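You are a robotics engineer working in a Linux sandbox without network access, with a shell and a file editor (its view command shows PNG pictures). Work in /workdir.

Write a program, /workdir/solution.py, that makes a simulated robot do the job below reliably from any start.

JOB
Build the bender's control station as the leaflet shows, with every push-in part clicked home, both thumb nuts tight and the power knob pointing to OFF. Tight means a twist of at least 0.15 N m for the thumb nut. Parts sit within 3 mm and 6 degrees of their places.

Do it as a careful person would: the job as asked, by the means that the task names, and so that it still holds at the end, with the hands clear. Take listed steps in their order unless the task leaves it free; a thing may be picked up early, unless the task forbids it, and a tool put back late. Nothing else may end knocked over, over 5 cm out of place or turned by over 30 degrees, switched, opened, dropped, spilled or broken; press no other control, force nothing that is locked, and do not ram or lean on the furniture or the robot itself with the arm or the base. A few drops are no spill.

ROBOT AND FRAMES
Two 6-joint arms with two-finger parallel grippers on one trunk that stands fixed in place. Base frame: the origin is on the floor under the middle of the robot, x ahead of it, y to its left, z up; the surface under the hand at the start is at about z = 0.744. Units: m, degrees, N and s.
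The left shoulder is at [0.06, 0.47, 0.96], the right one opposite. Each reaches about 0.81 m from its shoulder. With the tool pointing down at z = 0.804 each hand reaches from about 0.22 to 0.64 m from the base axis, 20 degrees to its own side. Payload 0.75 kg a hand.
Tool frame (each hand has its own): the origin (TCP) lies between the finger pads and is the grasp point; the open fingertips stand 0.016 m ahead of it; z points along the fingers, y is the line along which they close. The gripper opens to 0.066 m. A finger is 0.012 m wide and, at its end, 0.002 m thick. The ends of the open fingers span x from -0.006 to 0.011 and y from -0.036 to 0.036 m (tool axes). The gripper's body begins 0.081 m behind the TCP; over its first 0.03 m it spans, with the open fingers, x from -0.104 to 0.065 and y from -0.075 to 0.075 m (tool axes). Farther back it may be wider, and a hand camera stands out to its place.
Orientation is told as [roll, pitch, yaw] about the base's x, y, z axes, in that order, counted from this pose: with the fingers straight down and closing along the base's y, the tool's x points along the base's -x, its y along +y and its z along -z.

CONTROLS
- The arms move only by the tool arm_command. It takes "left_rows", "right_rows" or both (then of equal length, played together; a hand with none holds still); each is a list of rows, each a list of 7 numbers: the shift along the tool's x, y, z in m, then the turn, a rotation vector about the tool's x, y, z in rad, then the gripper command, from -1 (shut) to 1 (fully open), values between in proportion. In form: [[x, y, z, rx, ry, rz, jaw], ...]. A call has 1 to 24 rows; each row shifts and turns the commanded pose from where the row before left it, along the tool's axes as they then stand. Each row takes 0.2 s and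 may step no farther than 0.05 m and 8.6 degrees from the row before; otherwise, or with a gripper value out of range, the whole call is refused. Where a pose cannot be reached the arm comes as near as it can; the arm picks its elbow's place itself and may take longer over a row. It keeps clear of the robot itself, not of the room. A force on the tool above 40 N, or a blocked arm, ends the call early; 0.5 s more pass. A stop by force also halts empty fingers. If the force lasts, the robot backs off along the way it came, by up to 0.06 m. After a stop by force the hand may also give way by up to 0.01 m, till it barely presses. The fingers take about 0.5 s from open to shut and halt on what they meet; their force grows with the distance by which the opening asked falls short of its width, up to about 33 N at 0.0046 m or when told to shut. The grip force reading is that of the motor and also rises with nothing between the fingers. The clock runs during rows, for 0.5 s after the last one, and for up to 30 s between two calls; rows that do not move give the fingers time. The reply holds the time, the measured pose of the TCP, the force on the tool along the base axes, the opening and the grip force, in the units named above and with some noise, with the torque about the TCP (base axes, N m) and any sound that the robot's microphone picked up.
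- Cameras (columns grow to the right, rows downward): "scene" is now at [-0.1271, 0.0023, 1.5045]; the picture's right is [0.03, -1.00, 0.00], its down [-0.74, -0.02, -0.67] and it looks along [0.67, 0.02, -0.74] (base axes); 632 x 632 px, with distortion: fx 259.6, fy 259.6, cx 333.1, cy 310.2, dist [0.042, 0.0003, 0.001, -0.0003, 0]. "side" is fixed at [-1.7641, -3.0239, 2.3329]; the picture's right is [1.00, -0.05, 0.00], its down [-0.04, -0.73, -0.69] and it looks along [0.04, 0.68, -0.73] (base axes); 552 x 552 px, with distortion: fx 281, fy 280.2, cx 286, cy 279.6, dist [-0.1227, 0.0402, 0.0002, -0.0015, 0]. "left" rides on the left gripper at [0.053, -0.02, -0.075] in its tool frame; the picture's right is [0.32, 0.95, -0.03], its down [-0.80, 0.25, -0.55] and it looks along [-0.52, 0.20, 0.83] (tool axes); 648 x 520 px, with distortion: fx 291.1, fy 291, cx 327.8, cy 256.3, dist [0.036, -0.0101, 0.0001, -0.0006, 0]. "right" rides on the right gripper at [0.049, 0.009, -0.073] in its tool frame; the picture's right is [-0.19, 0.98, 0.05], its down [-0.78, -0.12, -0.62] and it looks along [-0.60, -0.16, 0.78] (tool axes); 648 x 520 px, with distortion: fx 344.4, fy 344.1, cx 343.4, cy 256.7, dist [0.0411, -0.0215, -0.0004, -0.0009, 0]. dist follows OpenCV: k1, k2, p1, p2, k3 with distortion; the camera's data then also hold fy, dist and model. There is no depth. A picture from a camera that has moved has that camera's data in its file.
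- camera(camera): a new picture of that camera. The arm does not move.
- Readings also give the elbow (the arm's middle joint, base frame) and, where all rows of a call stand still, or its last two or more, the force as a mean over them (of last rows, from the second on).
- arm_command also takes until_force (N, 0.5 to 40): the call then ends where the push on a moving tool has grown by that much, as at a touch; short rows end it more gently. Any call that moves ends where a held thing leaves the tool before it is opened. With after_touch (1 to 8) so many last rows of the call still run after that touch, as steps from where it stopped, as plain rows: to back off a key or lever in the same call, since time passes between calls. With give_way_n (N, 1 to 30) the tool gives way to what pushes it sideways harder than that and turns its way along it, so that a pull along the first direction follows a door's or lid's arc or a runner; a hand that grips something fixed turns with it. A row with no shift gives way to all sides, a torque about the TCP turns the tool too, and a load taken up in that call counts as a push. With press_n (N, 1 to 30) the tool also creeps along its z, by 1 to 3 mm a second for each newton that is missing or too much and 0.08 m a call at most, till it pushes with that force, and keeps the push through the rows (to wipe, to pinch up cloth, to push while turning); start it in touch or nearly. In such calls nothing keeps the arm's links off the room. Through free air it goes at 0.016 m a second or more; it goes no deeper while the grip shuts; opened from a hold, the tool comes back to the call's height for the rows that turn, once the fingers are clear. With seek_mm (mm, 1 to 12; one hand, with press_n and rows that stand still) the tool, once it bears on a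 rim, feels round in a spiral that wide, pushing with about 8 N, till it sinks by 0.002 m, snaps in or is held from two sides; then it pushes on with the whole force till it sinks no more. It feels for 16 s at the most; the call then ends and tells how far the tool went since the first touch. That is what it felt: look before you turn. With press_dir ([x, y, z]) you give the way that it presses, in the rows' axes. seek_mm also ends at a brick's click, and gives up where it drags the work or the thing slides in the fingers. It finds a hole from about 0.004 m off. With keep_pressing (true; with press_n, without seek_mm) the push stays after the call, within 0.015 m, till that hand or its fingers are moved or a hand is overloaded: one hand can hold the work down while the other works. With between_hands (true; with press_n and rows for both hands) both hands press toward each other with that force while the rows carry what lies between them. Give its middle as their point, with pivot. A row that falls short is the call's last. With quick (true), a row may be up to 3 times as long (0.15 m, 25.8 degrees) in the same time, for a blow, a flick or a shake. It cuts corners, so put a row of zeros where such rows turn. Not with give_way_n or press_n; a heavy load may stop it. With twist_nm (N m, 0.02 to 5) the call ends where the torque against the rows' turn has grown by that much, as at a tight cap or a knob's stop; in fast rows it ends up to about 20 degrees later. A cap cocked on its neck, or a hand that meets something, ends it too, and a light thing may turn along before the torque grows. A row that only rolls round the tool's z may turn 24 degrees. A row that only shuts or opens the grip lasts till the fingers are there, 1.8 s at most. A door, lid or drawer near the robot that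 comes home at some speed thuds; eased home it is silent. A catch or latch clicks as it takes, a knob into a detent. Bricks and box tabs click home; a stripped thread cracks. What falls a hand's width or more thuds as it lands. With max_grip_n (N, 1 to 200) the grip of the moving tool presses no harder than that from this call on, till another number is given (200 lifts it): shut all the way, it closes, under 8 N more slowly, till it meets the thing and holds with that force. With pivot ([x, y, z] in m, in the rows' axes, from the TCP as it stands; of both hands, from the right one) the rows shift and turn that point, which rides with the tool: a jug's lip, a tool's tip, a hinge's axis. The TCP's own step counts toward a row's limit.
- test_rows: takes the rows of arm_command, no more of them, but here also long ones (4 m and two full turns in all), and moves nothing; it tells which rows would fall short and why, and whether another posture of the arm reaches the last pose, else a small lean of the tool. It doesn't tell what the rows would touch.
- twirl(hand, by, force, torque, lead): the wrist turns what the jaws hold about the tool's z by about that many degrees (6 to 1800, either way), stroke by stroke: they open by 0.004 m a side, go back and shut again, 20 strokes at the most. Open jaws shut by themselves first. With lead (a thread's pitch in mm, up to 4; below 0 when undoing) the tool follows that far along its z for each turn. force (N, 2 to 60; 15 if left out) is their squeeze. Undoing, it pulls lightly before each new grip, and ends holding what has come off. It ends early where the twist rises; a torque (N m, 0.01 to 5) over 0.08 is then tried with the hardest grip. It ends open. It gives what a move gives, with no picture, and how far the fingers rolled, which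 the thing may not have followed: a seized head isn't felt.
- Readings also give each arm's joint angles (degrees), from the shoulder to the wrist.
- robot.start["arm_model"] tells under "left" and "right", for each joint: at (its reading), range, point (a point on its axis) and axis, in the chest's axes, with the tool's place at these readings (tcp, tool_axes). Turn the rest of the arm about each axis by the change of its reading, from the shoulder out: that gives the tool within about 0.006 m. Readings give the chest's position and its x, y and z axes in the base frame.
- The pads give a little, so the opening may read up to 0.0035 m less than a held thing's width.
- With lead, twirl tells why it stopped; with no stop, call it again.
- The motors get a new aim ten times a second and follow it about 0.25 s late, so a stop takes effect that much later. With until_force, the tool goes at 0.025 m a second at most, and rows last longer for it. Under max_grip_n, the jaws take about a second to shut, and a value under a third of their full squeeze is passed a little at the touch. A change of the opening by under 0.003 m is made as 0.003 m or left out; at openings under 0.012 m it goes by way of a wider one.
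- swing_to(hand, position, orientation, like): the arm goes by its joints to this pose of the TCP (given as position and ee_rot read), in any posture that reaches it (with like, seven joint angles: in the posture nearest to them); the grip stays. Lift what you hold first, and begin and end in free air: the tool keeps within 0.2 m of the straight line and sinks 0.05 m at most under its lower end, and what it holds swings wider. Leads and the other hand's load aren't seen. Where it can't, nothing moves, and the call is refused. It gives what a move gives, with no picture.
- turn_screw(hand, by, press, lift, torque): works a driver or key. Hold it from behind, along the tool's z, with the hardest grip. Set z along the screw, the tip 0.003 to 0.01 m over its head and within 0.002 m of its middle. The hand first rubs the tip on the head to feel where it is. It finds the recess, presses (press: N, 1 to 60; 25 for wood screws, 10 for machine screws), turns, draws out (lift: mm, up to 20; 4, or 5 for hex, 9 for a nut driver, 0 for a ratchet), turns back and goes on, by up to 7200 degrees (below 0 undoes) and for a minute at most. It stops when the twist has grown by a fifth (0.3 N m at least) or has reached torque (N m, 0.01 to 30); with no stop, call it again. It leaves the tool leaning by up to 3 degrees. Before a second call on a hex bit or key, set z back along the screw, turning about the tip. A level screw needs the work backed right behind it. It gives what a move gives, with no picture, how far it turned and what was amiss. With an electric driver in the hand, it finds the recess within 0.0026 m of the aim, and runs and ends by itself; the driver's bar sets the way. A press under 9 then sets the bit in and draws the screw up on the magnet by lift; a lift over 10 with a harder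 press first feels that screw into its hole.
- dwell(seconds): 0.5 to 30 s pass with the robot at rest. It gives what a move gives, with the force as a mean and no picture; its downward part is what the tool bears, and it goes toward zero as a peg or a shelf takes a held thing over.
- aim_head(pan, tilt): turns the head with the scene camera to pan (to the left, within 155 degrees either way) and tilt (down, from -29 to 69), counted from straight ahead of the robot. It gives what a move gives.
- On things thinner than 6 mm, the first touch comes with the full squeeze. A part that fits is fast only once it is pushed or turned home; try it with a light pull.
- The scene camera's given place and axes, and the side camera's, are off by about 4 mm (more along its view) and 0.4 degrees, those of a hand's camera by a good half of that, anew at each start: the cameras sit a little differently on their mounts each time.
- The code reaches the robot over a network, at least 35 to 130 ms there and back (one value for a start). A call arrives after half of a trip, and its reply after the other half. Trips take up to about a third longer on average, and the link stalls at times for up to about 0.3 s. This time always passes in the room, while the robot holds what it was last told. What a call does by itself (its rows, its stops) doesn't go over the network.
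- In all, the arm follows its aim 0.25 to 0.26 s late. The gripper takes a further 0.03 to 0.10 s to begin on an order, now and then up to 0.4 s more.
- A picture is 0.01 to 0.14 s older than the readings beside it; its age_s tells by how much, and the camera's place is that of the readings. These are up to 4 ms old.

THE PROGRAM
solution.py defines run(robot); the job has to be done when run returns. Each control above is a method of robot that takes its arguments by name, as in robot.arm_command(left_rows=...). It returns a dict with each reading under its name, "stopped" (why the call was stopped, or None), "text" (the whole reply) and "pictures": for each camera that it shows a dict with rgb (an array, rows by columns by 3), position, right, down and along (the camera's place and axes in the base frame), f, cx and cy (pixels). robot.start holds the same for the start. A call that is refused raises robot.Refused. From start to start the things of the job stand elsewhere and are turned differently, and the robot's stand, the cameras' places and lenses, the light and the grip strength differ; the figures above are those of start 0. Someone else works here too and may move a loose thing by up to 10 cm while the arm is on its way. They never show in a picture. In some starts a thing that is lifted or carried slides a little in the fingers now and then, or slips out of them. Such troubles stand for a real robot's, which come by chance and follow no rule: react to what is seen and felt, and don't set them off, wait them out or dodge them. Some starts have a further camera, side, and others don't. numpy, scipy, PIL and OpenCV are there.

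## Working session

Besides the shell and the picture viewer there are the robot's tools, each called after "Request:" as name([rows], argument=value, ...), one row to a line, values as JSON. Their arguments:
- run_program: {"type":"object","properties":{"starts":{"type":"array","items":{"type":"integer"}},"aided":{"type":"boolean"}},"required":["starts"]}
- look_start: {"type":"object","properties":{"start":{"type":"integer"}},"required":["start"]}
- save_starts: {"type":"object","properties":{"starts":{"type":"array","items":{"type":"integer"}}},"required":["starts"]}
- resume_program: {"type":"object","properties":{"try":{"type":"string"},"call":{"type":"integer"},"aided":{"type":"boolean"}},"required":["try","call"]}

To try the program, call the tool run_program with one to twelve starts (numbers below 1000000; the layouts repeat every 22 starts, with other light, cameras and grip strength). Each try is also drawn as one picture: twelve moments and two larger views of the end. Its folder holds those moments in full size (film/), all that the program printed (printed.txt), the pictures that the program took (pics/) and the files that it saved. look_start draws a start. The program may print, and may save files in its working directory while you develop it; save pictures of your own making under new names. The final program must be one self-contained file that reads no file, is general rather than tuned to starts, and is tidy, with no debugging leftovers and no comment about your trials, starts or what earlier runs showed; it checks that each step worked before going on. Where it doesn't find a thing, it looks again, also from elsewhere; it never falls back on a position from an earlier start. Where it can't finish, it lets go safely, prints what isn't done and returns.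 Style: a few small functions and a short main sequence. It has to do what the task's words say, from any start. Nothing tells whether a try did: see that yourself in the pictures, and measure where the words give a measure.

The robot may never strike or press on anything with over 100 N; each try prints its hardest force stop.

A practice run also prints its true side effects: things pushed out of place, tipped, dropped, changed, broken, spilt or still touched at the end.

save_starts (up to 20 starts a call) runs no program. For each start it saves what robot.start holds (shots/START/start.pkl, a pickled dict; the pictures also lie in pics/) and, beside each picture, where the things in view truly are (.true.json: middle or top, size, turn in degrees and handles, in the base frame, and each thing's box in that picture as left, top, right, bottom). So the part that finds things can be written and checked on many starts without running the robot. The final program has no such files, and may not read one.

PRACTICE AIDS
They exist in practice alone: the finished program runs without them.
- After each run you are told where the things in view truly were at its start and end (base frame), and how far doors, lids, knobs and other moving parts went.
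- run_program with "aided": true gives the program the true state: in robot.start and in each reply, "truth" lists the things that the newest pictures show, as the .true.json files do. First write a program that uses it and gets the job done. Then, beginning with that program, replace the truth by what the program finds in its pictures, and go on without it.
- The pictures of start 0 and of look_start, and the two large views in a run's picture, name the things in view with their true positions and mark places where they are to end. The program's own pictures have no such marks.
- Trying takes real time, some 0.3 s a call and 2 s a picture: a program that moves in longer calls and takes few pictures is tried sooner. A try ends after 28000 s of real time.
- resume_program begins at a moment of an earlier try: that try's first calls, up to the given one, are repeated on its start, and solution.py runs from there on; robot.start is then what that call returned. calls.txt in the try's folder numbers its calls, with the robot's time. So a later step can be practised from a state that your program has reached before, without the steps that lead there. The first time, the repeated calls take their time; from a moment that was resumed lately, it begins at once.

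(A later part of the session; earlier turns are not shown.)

View /workdir/v/a.png

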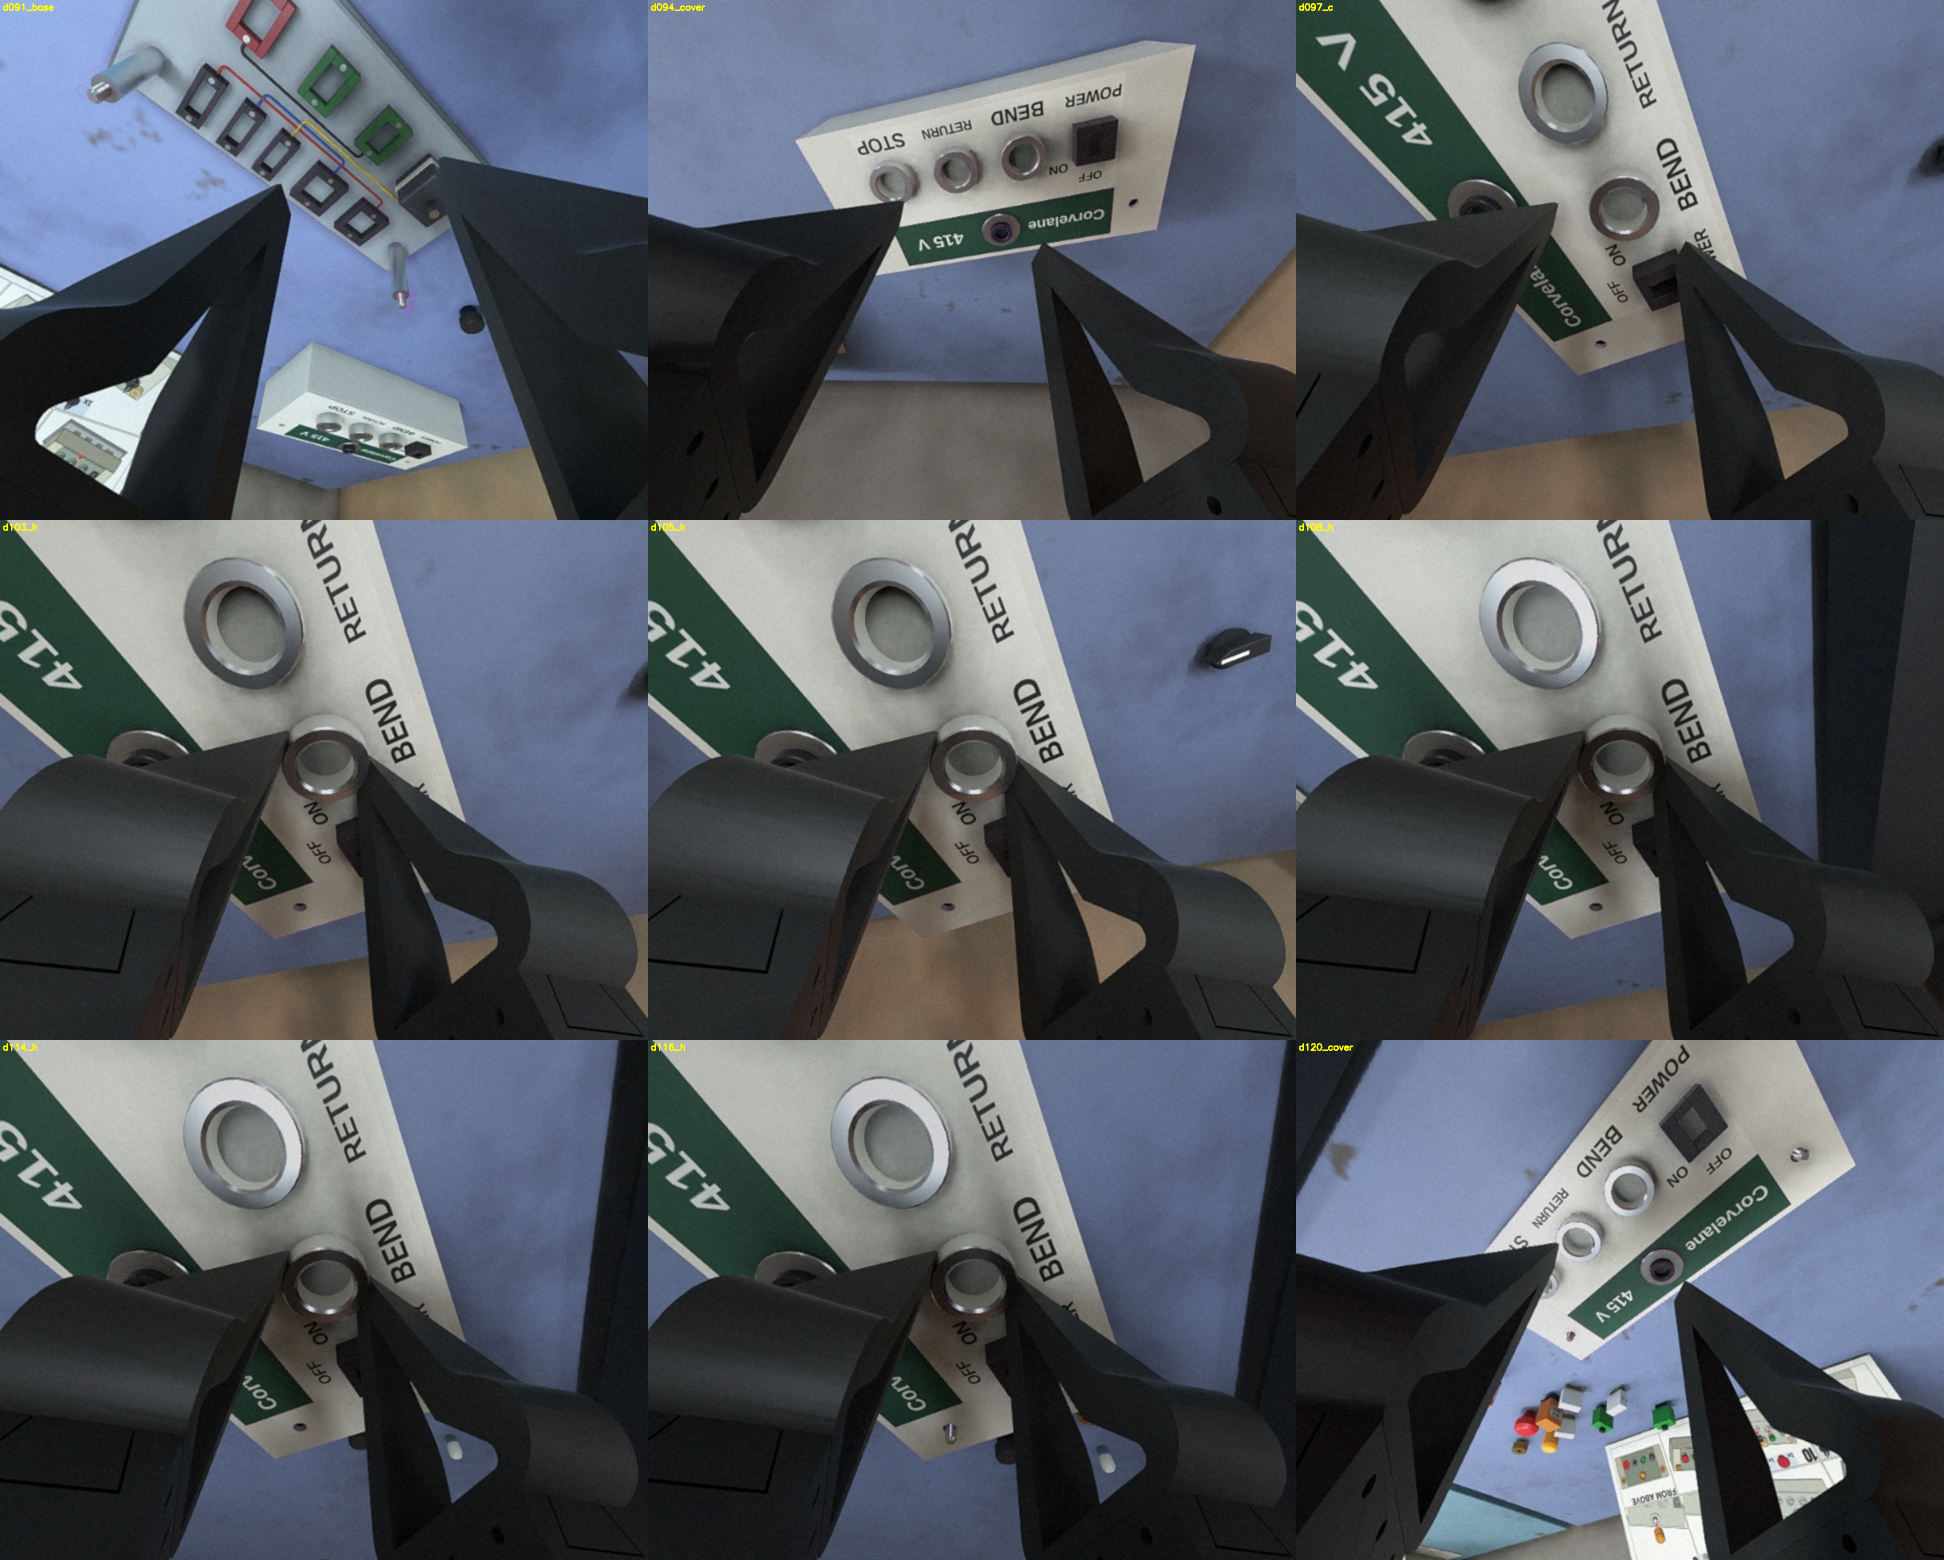

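```bash
cd /workdir; ls; ls src dev; wc -l src/*.py; cat mk.sh src/mk.sh 2>/dev/null; cat src/p1_geo.py src/p2_shapes.py
```

```text
__pycache__
dev
pics
runs
shots
solution.py
src
start0
v
dev:
ba.py
env.py
fing.py
kin.py
lib0.py
models.py
mont.py
pba.py
plot.py
truth.py
vis.py

src:
dbg.py
mk.sh
p1_geo.py
p2_shapes.py
p3_vis.py
p4_arm.py
p5_cal.py
x1.py
x2.py
x3.py
x4.py
x5.py
x6.py
x_common.py
   37 src/dbg.py
  115 src/p1_geo.py
   93 src/p2_shapes.py
  132 src/p3_vis.py
  115 src/p4_arm.py
   51 src/p5_cal.py
   17 src/x1.py
   10 src/x2.py
   20 src/x3.py
   21 src/x4.py
    9 src/x5.py
   30 src/x6.py
   77 src/x_common.py
  727 total
#!/bin/bash
cd /workdir/src; cat p?_*.py "$@" > ../solution.py; python3 -m py_compile ../solution.py
"""Builds the bender's control station with two soft arms and their hand cameras.

Lengths are in millimetres, angles in radians, poses are 4 x 4 matrices in the base frame.
"""
import itertools

import cv2
import numpy as np
from scipy.spatial import ConvexHull
from scipy.spatial.transform import Rotation

# ---------------------------------------------------------------- geometry

DEG = np.pi / 180
X, Y, Z = 0, 1, 2
inv, norm = np.linalg.inv, np.linalg.norm


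class Failed(Exception):
    """A step did not work."""


def pose(rot=np.eye(3), at=(0, 0, 0)):
    out = np.zeros(np.broadcast_shapes(np.shape(rot)[:-2], np.shape(at)[:-1]) + (4, 4))
    out[..., :3, :3], out[..., :3, 3], out[..., 3, 3] = rot, at, 1
    return out


def shift(x=0, y=0, z=0):
    return pose(at=np.stack(np.broadcast_arrays(x, y, z), -1))


def turn(axis, angle):
    out = np.tile(np.eye(4), np.shape(angle) + (1, 1))
    i, j = (axis + 1) % 3, (axis + 2) % 3
    out[..., i, i] = out[..., j, j] = np.cos(angle)
    out[..., j, i], out[..., i, j] = np.sin(angle), -np.sin(angle)
    return out


def apply(T, points):
    return np.asarray(points, float) @ np.swapaxes(T[..., :3, :3], -1, -2) + (T[..., None, :3, 3] if T.ndim > 2 else T[:3, 3])


def twist(T):
    return np.concatenate([T[..., :3, 3], Rotation.from_matrix(T[..., :3, :3]).as_rotvec()], -1)


def nudge(v):
    return pose(Rotation.from_rotvec(v[..., 3:]).as_matrix(), v[..., :3])


def blend(a, b, share):
    """Poses on the straight way from a to b."""
    return a @ nudge(np.multiply.outer(share, twist(inv(a) @ b)))


def flat(x, y, z, yaw):
    return shift(x, y, z) @ turn(Z, yaw)


def yaw_of(T):
    return np.arctan2(T[..., 1, 0], T[..., 0, 0])


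def wrap(angle):
    return (angle + np.pi) % (2 * np.pi) - np.pi


def unit(v):
    return v / (norm(v, axis=-1, keepdims=True) + 1e-12)


# ---------------------------------------------------------------- kinematics

DOWN = pose(np.diag([-1.0, 1, -1]))
HANDED = {"left": -1, "right": 1}
SHOULDER = {"left": np.array([60, 470, 960.1]), "right": np.array([60, -470, 960.1])}
UPPER, CRANK, FOREARM, HAND = np.hypot(300, 60), np.arctan2(60, 300), 299.6, 199.5
JOINT_LOW = np.array([-100, -70, 24, -100, 14, -172]) * DEG
JOINT_HIGH = np.array([100, 66, 160, 100, 121, 172]) * DEG


def forward(side, q):
    g, q = HANDED[side], np.moveaxis(q, -1, 0)
    elbow = pose(at=SHOULDER[side]) @ turn(Z, g * q[0]) @ turn(Y, q[1]) @ shift(60, 0, 300)
    wrist = elbow @ turn(Y, q[2] - np.pi / 2) @ shift(FOREARM)
    return wrist @ turn(X, g * q[3]) @ turn(Y, q[4]) @ turn(X, g * q[5]) @ turn(Y, np.pi / 2) @ shift(z=HAND)


def inverse(side, T):
    g, w = HANDED[side], T[..., :3, 3] - HAND * T[..., :3, 2] - SHOULDER[side]
    bearing, d = np.arctan2(w[..., 1], w[..., 0]), norm(w, axis=-1)
    lift = np.arccos(np.clip((UPPER**2 + d * d - FOREARM**2) / (2 * UPPER * d), -1, 1))
    shoulder = np.arccos(w[..., 2] / d) - lift - CRANK
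    elbow = np.arccos(np.clip((d * d - UPPER**2 - FOREARM**2) / (2 * UPPER * FOREARM), -1, 1)) + CRANK
    M = turn(Y, np.pi / 2 - shoulder - elbow) @ turn(Z, -bearing) @ T @ turn(Y, -np.pi / 2)
    return np.stack([g * bearing, shoulder, elbow, g * np.arctan2(M[..., 1, 0], -M[..., 2, 0]),
                     np.arccos(np.clip(M[..., 0, 0], -1, 1)), g * np.arctan2(M[..., 0, 1], M[..., 0, 2])], -1)


def slack(q):
    """How far the joints are inside their working ranges."""
    return np.minimum(q - JOINT_LOW, JOINT_HIGH - q).min(-1)


def jacobian(side, q, point=(0, 0, 0)):
    T = forward(side, q + np.r_[np.zeros((1, 6)), 1e-5 * np.eye(6)]) @ pose(at=point)
    return np.c_[T[1:, :3, 3] - T[0, :3, 3], twist(T[1:] @ inv(T[0]))[:, 3:]].T / 1e-5


def leaning(at, bearing, lean, spin=0):
    """A tool pose whose fingers lean toward the bearing."""
    return pose(at=at) @ turn(Z, bearing) @ turn(Y, -lean) @ DOWN @ turn(Z, spin)


# ---------------------------------------------------------------- shapes


def rect(width, depth, z, x=0, y=0):
    return np.array([(1, 1, 0), (-1, 1, 0), (-1, -1, 0), (1, -1, 0)]) * [width / 2, depth / 2, 0] + [x, y, z]


def ring(diameter, z, x=0, y=0, n=32):
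    a = np.arange(n) * 2 * np.pi / n
    return np.c_[np.cos(a), np.sin(a), 0 * a] * diameter / 2 + [x, y, z]


def box(width, depth, low, high, x=0, y=0):
    return np.r_[rect(width, depth, low, x, y), rect(width, depth, high, x, y)]


def rod(diameter, low, high, x=0, y=0):
    return np.r_[ring(diameter, low, x, y), ring(diameter, high, x, y)]


class Shape:
    """Convex solids and flat marks, with points along the edges that a camera can see."""

    def __init__(self, solids, marks=(), step=2.0):
        self.solids, self.corners, self.planes, edges = solids, np.vstack(solids), [], []
        for solid in solids:
            hull = ConvexHull(solid)
            self.planes.append(np.unique(hull.equations.round(6), axis=0))
            for (face, k), other in np.ndenumerate(hull.neighbors):
                n1, n2 = hull.equations[[face, other], :3]
                if face < other and n1 @ n2 < 0.99999:
                    edges.append((*solid[np.delete(hull.simplices[face], k)], n1, n2, n1 @ n2 < 0.5))
        for mark in marks:
            edges += [(a, b, (0, 0, 1), (0, 0, 1), True) for a, b in zip(mark, np.roll(mark, 1, 0))]
        rows = []
        for a, b, n1, n2, sharp in edges:
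            n = int(np.clip(round(norm(b - a) / step), 1, 60))
            rows += [(*(a + (b - a) * (k + 0.5) / n), *(unit(b - a) * min(norm(b - a) / n, step)), *n1, *n2, sharp)
                     for k in range(n)]
        self.points, self.runs, self.n1, self.n2, sharp = np.split(np.array(rows), [3, 6, 9, 12], 1)
        self.sharp = sharp[:, 0] > 0

    def hides(self, eye, points, margin=-0.05):
        hidden = np.zeros(len(points), bool)
        for planes in self.planes:
            rate = (points - eye) @ planes[:, :3].T + 1e-9
            cut = (margin - planes[:, :3] @ eye - planes[:, 3]) / rate
            hidden |= np.where(rate < 0, cut, 0).max(1, initial=0) < np.where(rate > 0, cut, 1).min(1, initial=1)
        return hidden

    def visible(self, eye):
        front1, front2 = (((eye - self.points) * n).sum(1) > 0 for n in (self.n1, self.n2))
        index = np.flatnonzero((front1 != front2) | (self.sharp & front1))
        return index[~self.hides(eye, self.points[index])]

    def distance(self, points):
        return np.min([(points @ p[:, :3].T + p[:, 3]).max(-1) for p in self.planes], 0)


STUDS = [(-100, 32), (100, 32)]
SOCKETS = ([(x, 31, 27.9, 31.9, 18.8, 18.8) for x in (-60, -18)] + [(x, 31, 14.8, 33.8, 8.7, 23.6) for x in (19, 45, 71)]
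           + [(x, -26, 22, 30, 12.7, 18.8) for x in (-22.5, 22.5, 67.5)])
COLLARS = [(x, -22) for x in (-22.5, 22.5, 67.5)]
BASE = Shape([box(240, 120, 0, 4), np.r_[box(232.8, 112.8, 4, 9.2), rect(229, 109, 11)], box(29.2, 29.2, 11, 38.1, -67.5, -24)]
             + [box(w, d, 11, 17.9, x, y) for x, y, w, d, _, _ in SOCKETS]
             + [rod(d, low, high, *at) for at in STUDS for d, low, high in ((11.8, 11, 62.2), (5, 62.2, 73))],
             [rect(w, d, 17.9, x, y) for x, y, _, _, w, d in SOCKETS])
COVER = Shape([box(240, 120, 0, 60), box(23.7, 23.7, 60, 70.7, -67.5, -22), rod(30.1, 60, 62.2, 0, 34), rod(16.8, 62.2, 66.9, 0, 34)]
              + [rod(28.5, 60, 70.8, *at) for at in COLLARS],
              [rect(169.7, 39.8, 60, 0, 35.9), rect(8.7, 14.6, 70.7, -67.5, -22), ring(10.5, 66.9, 0, 34)]
              + [ring(6.7, 60, *at, n=16) for at in STUDS] + [ring(20.6, 70.8, *at) for at in COLLARS])
FINGER_EDGES = np.array([[(16.03, 17.75, -20.11), (9.1, 2.6, 14.3)], [(7.9, -0.4, 15.3), (1.6, -0.43, 15.3)],
                         [(-1.6, -0.13, 12.2), (-14.58, 3.46, -23.72)]])
FINGER = np.array([(9, -0.4, 15.6), (-0.5, -0.4, 15.6), (9, 2, 15.8), (-0.5, 2, 15.8),
                   (22, 6, -50), (22, 31, -50), (-28, 7, -60), (-28, 35, -60)])


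def on_fingers(points, opening):
    """Points of one finger, on each of the two."""
    return np.stack([(points + [0, opening / 2, 0]) * [1, side, 1] for side in (1, -1)])


RELAY = Shape([box(18, 18, 0, 7), box(26.7, 21.7, 7, 11.5), box(26.7, 21.7, 11.5, 42.8)], step=1.5)
FUSE = Shape([box(8, 23, 0, 7), box(12.7, 27.6, 7, 31.8)], step=1.5)
BLOCK = Shape([box(12, 18, 0, 7), box(15.7, 27.7, 7, 31.8), box(5.8, 7.7, 31.8, 37.9)], step=1.5)
CAP = Shape([rod(20, 0, 10.5), rod(23, 10.5, 22.5)], step=1.5)
STOP = Shape([rod(20, 0, 19), np.r_[rod(34.8, 19, 28), ring(26.5, 32)]], step=1.5)
LENS = Shape([np.r_[rod(26, 0, 18.5), ring(20.4, 24)]], [ring(20.4, 24)], step=1.5)
BULB = Shape([rod(9.7, 0, 6), np.r_[rod(12.4, 6, 18), ring(8.5, 21)]], step=1.5)
POINTER = np.array([(x, y, z) for x, y in ((5.8, -16), (-5.8, -16), (-5.8, 8.5), (0, 19), (5.8, 8.5)) for z in (14, 30)])
KNOB = Shape([box(8, 14, 0, 10), rod(28, 10, 14), POINTER], [rect(3, 15, 30, 0, 10)], step=1.5)
NUT = Shape([rod(13, 0, 5), rod(23.4, 5, 16)], [ring(6, 16, n=16)], step=1.5)
```

```bash
cd /workdir; cat src/p3_vis.py src/p4_arm.py
```

```text
# ---------------------------------------------------------------- fitting shapes to pictures


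class View:
    """One picture, with its camera's place."""

    def __init__(self, picture):
        self.rgb, self.lens = picture["rgb"], np.array(picture["dist"], float)
        self.focal, self.centre = np.array([picture["f"], picture["fy"]]), np.array([picture["cx"], picture["cy"]])
        axes = Rotation.from_matrix(np.transpose([picture["right"], picture["down"], picture["along"]]))
        self.told = self.camera = pose(axes.as_matrix(), np.multiply(picture["position"], 1000))
        self.image = cv2.GaussianBlur(np.sqrt(self.rgb.astype(np.float32) + 10) * 22, (0, 0), 0.7)
        self.clear = np.zeros(self.rgb.shape[:2], np.uint8)
        self.clear[3:-3, 3:-3] = 1

    def project(self, points):
        p = apply(inv(self.camera), points)
        x, y = (p[..., k] / np.maximum(p[..., 2], 5) for k in (0, 1))
        k1, k2, p1, p2, _ = self.lens
        r2 = np.minimum(x * x + y * y, 2.2)
        radial = 1 + k1 * r2 + k2 * r2 * r2
        return np.stack([x * radial + 2 * p1 * x * y + p2 * (r2 + 2 * x * x),
                         y * radial + 2 * p2 * x * y + p1 * (r2 + 2 * y * y)], -1) * self.focal + self.centre

    def cast(self, pixels, z):
        """Where the pixels' rays meet the height z."""
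        matrix = np.array([[self.focal[0], 0, self.centre[0]], [0, self.focal[1], self.centre[1]], [0, 0, 1]])
        xy = cv2.undistortPoints(np.array(pixels, float).reshape(-1, 1, 2), matrix, self.lens)[:, 0]
        rays = np.c_[xy, np.ones(len(xy))] @ self.camera[:3, :3].T
        return self.camera[:3, 3] + rays * (z - self.camera[2, 3]) / np.minimum(rays[:, 2:], -1e-3)

    def paint(self, mask, solids, value=1, rim=0):
        for solid in solids:
            outline = cv2.convexHull((self.project(solid).clip(-9e3, 9e3) * 16).astype(np.int32))
            cv2.fillConvexPoly(mask, outline, value, shift=4)
            if rim:
                cv2.polylines(mask, [outline], True, value, 2 * rim, shift=4)
        return mask

    def shows(self, pixels):
        x, y = np.moveaxis(pixels.round().clip(0, np.subtract(self.clear.shape[::-1], 1)).astype(int), -1, 0)
        return self.clear[y, x] > 0

    def edges(self, shape, T, scale):
        """The visible edge points, their pixels, their normals in the picture and their weights."""
        index = shape.visible((inv(T) @ self.camera)[:3, 3] / scale)
        index = index[self.shows(self.project(apply(T, shape.points[index] * scale)))]
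        points = shape.points[index] * scale
        pixels = self.project(apply(T, points))
        run = self.project(apply(T, points + shape.runs[index] * 0.1)) - pixels
        return points, pixels, unit(run)[:, ::-1] * [-1, 1], np.minimum(norm(run, axis=1) * 10 / 3, 1)

    def profiles(self, pixels, normals, reach):
        """Offsets along the normals, and how the picture changes there."""
        steps, total = np.arange(-reach - 1, reach + 1.1, 0.5), 0
        for aside in (-1, 0, 1):
            at = ((pixels + aside * normals[:, ::-1] * [1, -1])[:, None] + steps[:, None] * normals[:, None]).astype(np.float32)
            total = total + cv2.remap(self.image, at, None, cv2.INTER_CUBIC, borderMode=cv2.BORDER_REPLICATE) / 3
        return steps[1:-1], total[:, 2:] - total[:, :-2]


def nearest_peaks(steps, slope, blur):
    """For each profile the offset of the likeliest edge, and a weight from 0 to 1."""
    a, b, c = slope[:, :-2], slope[:, 1:-1], slope[:, 2:]
    offset = steps[1:-1] + 0.25 * np.clip((a - c) / (a - 2 * b + c - 1e-6), -1, 1)
    weight = ((b > a) & (b >= c)) * b * b / (b * b + 100) * np.exp(-0.5 * (offset / blur) ** 2)
    best = np.arange(len(b)), weight.argmax(1)
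    return offset[best], weight[best]


def refine(view, shape, T, scale, blurs=(3, 3, 2, 2, 1.5, 1.5, 1, 1, 1), doubt=(20, 20, 20, 0.1, 0.1, 0.1)):
    """Pulls the shape's edges onto the picture's: the pose, the share of edges found, and its information."""
    first, hold = T, np.diag(np.power(doubt, -2.0))
    for blur in blurs:
        points, pixels, normals, length = view.edges(shape, T, scale)
        if len(points) < 12:
            return first, 0, hold
        steps, slope = view.profiles(pixels, normals, int(2.5 * blur + 1))
        offset, found = nearest_peaks(steps, norm(slope, axis=2), blur)
        J = ((view.project(apply(T @ nudge(np.eye(6) * 1e-4), points)) - pixels) * normals).sum(2) / 1e-4
        weighted = J * found * length / blur**2
        information = weighted @ J.T + hold
        T = T @ nudge(np.linalg.solve(information, weighted @ offset + hold @ twist(inv(T) @ first)))
    return T, found @ length / length.sum(), information


def edge_maps(image, blur):
    gx, gy = cv2.Sobel(image, -1, 1, 0) / 8, cv2.Sobel(image, -1, 0, 1) / 8
    xx, xy, yy = (gx * gx).sum(2), (gx * gy).sum(2), (gy * gy).sum(2)
    strength = (xx + yy) / (xx + yy + 36 + cv2.GaussianBlur(xx + yy, (0, 0), 2))
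    angle = np.arctan2(2 * xy, xx - yy) / 2
    return [cv2.GaussianBlur(strength * (np.cos(angle - k * np.pi / 8) ** 6 - 0.15), (0, 0), blur) for k in range(8)]


def slide(view, shape, poses, scale, reach, blur=1.2):
    """Slides each pose's outline over the picture; gives the poses at their best spots, best first."""
    maps, size, results = [np.pad(m * view.clear, reach) for m in edge_maps(view.image, blur)], 2 * reach + 1, []
    for T in poses:
        _, pixels, normals, length = view.edges(shape, T, scale)
        if len(pixels) < 12:
            continue
        votes = np.zeros((size, size), np.float32)
        bins = np.round(np.arctan2(normals[:, 1], normals[:, 0]) * 8 / np.pi).astype(int) % 8
        for (x, y), k, weight in zip(pixels.round().astype(int), bins, length.tolist()):
            votes += weight * maps[k][y:y + size, x:x + size]
        move = np.array(np.unravel_index(votes.argmax(), votes.shape))[::-1] - reach
        a, b = (unit(np.r_[(pixels.mean(0) + d - view.centre) / view.focal, 1]) for d in (0, move))
        swing = view.camera @ nudge(np.r_[0, 0, 0, np.cross(a, b)]) @ inv(view.camera)
        results.append((votes.max() / length.sum(), swing @ T))
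    return [T for _, T in sorted(results, key=lambda r: -r[0])]


def finger_offset(view, tool, opening):
    """How far the camera sits from its told place on the hand, from where it sees the fingers."""
    share = np.linspace(0, 1, 14)[:, None, None]
    points, ahead = (on_fingers(FINGER_EDGES[:, 0] * (1 - s) + FINGER_EDGES[:, 1] * s, opening).reshape(-1, 3)
                     for s in (share, share + 1e-3))
    outward, offset = np.repeat([[-1, 1], [1, -1]], len(points) // 2, 0), np.zeros(3)
    for reach in (36, 30, 20, 12, 8, 5, 3, 3):
        pixels = view.project(apply(tool, points - offset))
        normals = unit(view.project(apply(tool, ahead - offset)) - pixels)[:, ::-1] * outward
        steps, slope = view.profiles(pixels, normals, reach)
        miss, weight = nearest_peaks(steps, slope.mean(2).clip(0) / 5, reach)
        J = ((view.project(apply(tool, points - offset - 0.01 * np.eye(3)[:, None])) - pixels) * normals).sum(2) / 0.01
        step = np.zeros(3)
        for _ in range(5):
            weighted = J * weight * view.shows(pixels) / (1 + ((miss - step @ J) * 6 / reach) ** 2)
            step = np.linalg.solve(weighted @ J.T + np.eye(3) / 6, weighted @ miss - offset / 6)
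        offset += step
    return offset


# ---------------------------------------------------------------- arms

WIDE = 66
STIFFNESS = np.array([2.0, 3.7, 4.0, 2.0, 2.3, 1.0]) * 1000 / DEG


def friction_lead(q, way):
    """How far the motors' aim has to be ahead of joints that are to move the given ways."""
    load = np.sin(q[1] + CRANK)
    middle = np.array([0, -0.7 - 1.1 * load, -0.45, 0, 0, 0])
    return (middle + way * np.array([0.08, 0.7 + 0.45 * abs(load), 0.3, 0.12, 0.22, 0.15])) * DEG


def true_tool(side, errors, q):
    """The tool's pose for joint readings q, given the joints' offsets and the shoulder's."""
    return pose(at=SHOULDER[side]) @ nudge(errors[6:12]) @ pose(at=-SHOULDER[side]) @ forward(side, q + errors[:6])


class Arm:
    """One arm, moved in true coordinates, with its joints' friction allowed for."""

    def __init__(self, robot, side):
        self.robot, self.side, self.errors = robot, side, np.zeros(18)
        self.jaw, self.heard = WIDE, ""
        self.read(robot.start)
        self.aim, self.goal = self.q - np.array([0, 0.9, 0.3, 0, 0, 0]) * DEG, self.q
        self.way, self.trim = np.zeros(6), np.zeros(6)
        view = View(robot.start["pictures"][side])
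        self.told_mount = inv(self.tool) @ view.told
        self.mount = pose(at=finger_offset(view, self.tool, self.opening)) @ self.told_mount

    def read(self, reply):
        side = self.side
        rot = Rotation.from_euler("xyz", reply[side + "_ee_rot"], degrees=True).as_matrix()
        self.q = inverse(side, pose(rot, np.multiply(reply[side + "_position"], 1000)) @ DOWN)
        self.opening = reply[side + "_width"] * 1000
        self.force = np.array(reply.get(side + "_mean force", reply[side + "_wrist_force"]))
        self.heard += reply["text"]

    @property
    def tool(self):
        return true_tool(self.side, self.errors, self.q)

    def joints(self, T):
        seat = pose(at=SHOULDER[self.side])
        return inverse(self.side, seat @ inv(nudge(self.errors[6:12])) @ inv(seat) @ T) - self.errors[:6]

    def bearing(self, at):
        return np.arctan2(at[1] - SHOULDER[self.side][1], at[0] - SHOULDER[self.side][0])

    def look(self):
        view = View(self.robot.camera(camera=self.side)["pictures"][self.side])
        view.arm, view.q = self, inverse(self.side, view.told @ inv(self.told_mount))
        view.tool = true_tool(self.side, self.errors, view.q)
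        view.camera = view.tool @ nudge(self.errors[12:]) @ self.mount
        view.paint(view.clear, apply(view.tool, on_fingers(FINGER, self.opening)), 0, rim=4)
        return view

    def send(self, aims, rest=0, **options):
        """Plays the motors' aims as rows; tells whether all were played."""
        rows = []
        for aim in aims:
            step = twist(inv(forward(self.side, self.aim)) @ forward(self.side, aim))
            count = int(max(norm(step[:3]) / 46, norm(step[3:]) / (8 * DEG))) + 1
            poses = forward(self.side, np.linspace(self.aim, aim, count + 1))
            rows += list(twist(inv(poses[:-1]) @ poses[1:]) / [1000, 1000, 1000, 1, 1, 1])
            self.aim = aim
        rows = [[*map(float, row), float(2 * self.jaw / WIDE - 1)] for row in rows + [np.zeros(6)] * rest]
        for first in range(0, len(rows), 24):
            reply = self.robot.arm_command(**{self.side + "_rows": rows[first:first + 24]}, **options)
            self.read(reply)
            if reply["stopped"]:
                self.aim, self.goal, self.trim = self.q, self.q, np.zeros(6)
                return False
        return True

    def follow(self, path, touching=False, **options):
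        """Takes the joints along the path, and learns from how far they end off it."""
        aims, edge = [], self.goal
        for q in path:
            moving = abs(q - edge) > np.where((q - edge) * self.way > 0, 0, 0.3 * DEG)
            self.way, edge = np.where(moving, np.sign(q - edge), self.way), np.where(moving, q, edge)
            aims.append(q + friction_lead(q, self.way) + self.trim)
        self.goal = path[-1]
        done = self.send(aims, **options)
        if done and not touching:
            self.trim = self.trim + 0.5 * (self.goal - self.q).clip(-DEG, DEG)
        return done

    def line(self, T, pace=20, **options):
        """Moves the tool straight to T, by at most about pace in a row."""
        start = true_tool(self.side, self.errors, self.goal)
        step = twist(inv(start) @ T)
        count = int(1.5 * max(norm(step[:3]), norm(step[3:]) * 330) / pace) + 1
        return self.follow(self.joints(blend(start, T, eased(count))), **options)

    def swing(self, T, pace=45):
        """Moves the joints evenly to T, with the tool's height changing evenly too."""
        goal = self.joints(T)
        count = int(1.5 * max(norm(T[:3, 3] - self.tool[:3, 3]), abs(goal - self.q).max() * 330) / pace) + 2
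        share = eased(count)
        poses = true_tool(self.side, self.errors, self.q + np.outer(share, goal - self.q))
        poses[:, 2, 3] = self.tool[2, 3] + share * (T[2, 3] - self.tool[2, 3])
        if not self.follow(self.joints(poses)):
            raise Failed(f"the {self.side} arm met something")

    def grip(self, opening, **options):
        self.jaw = np.clip(opening, 0, WIDE)
        self.send([], rest=1, **options)


def eased(count):
    return (1 - np.cos(np.arange(1, count + 1) * np.pi / count)) / 2
```

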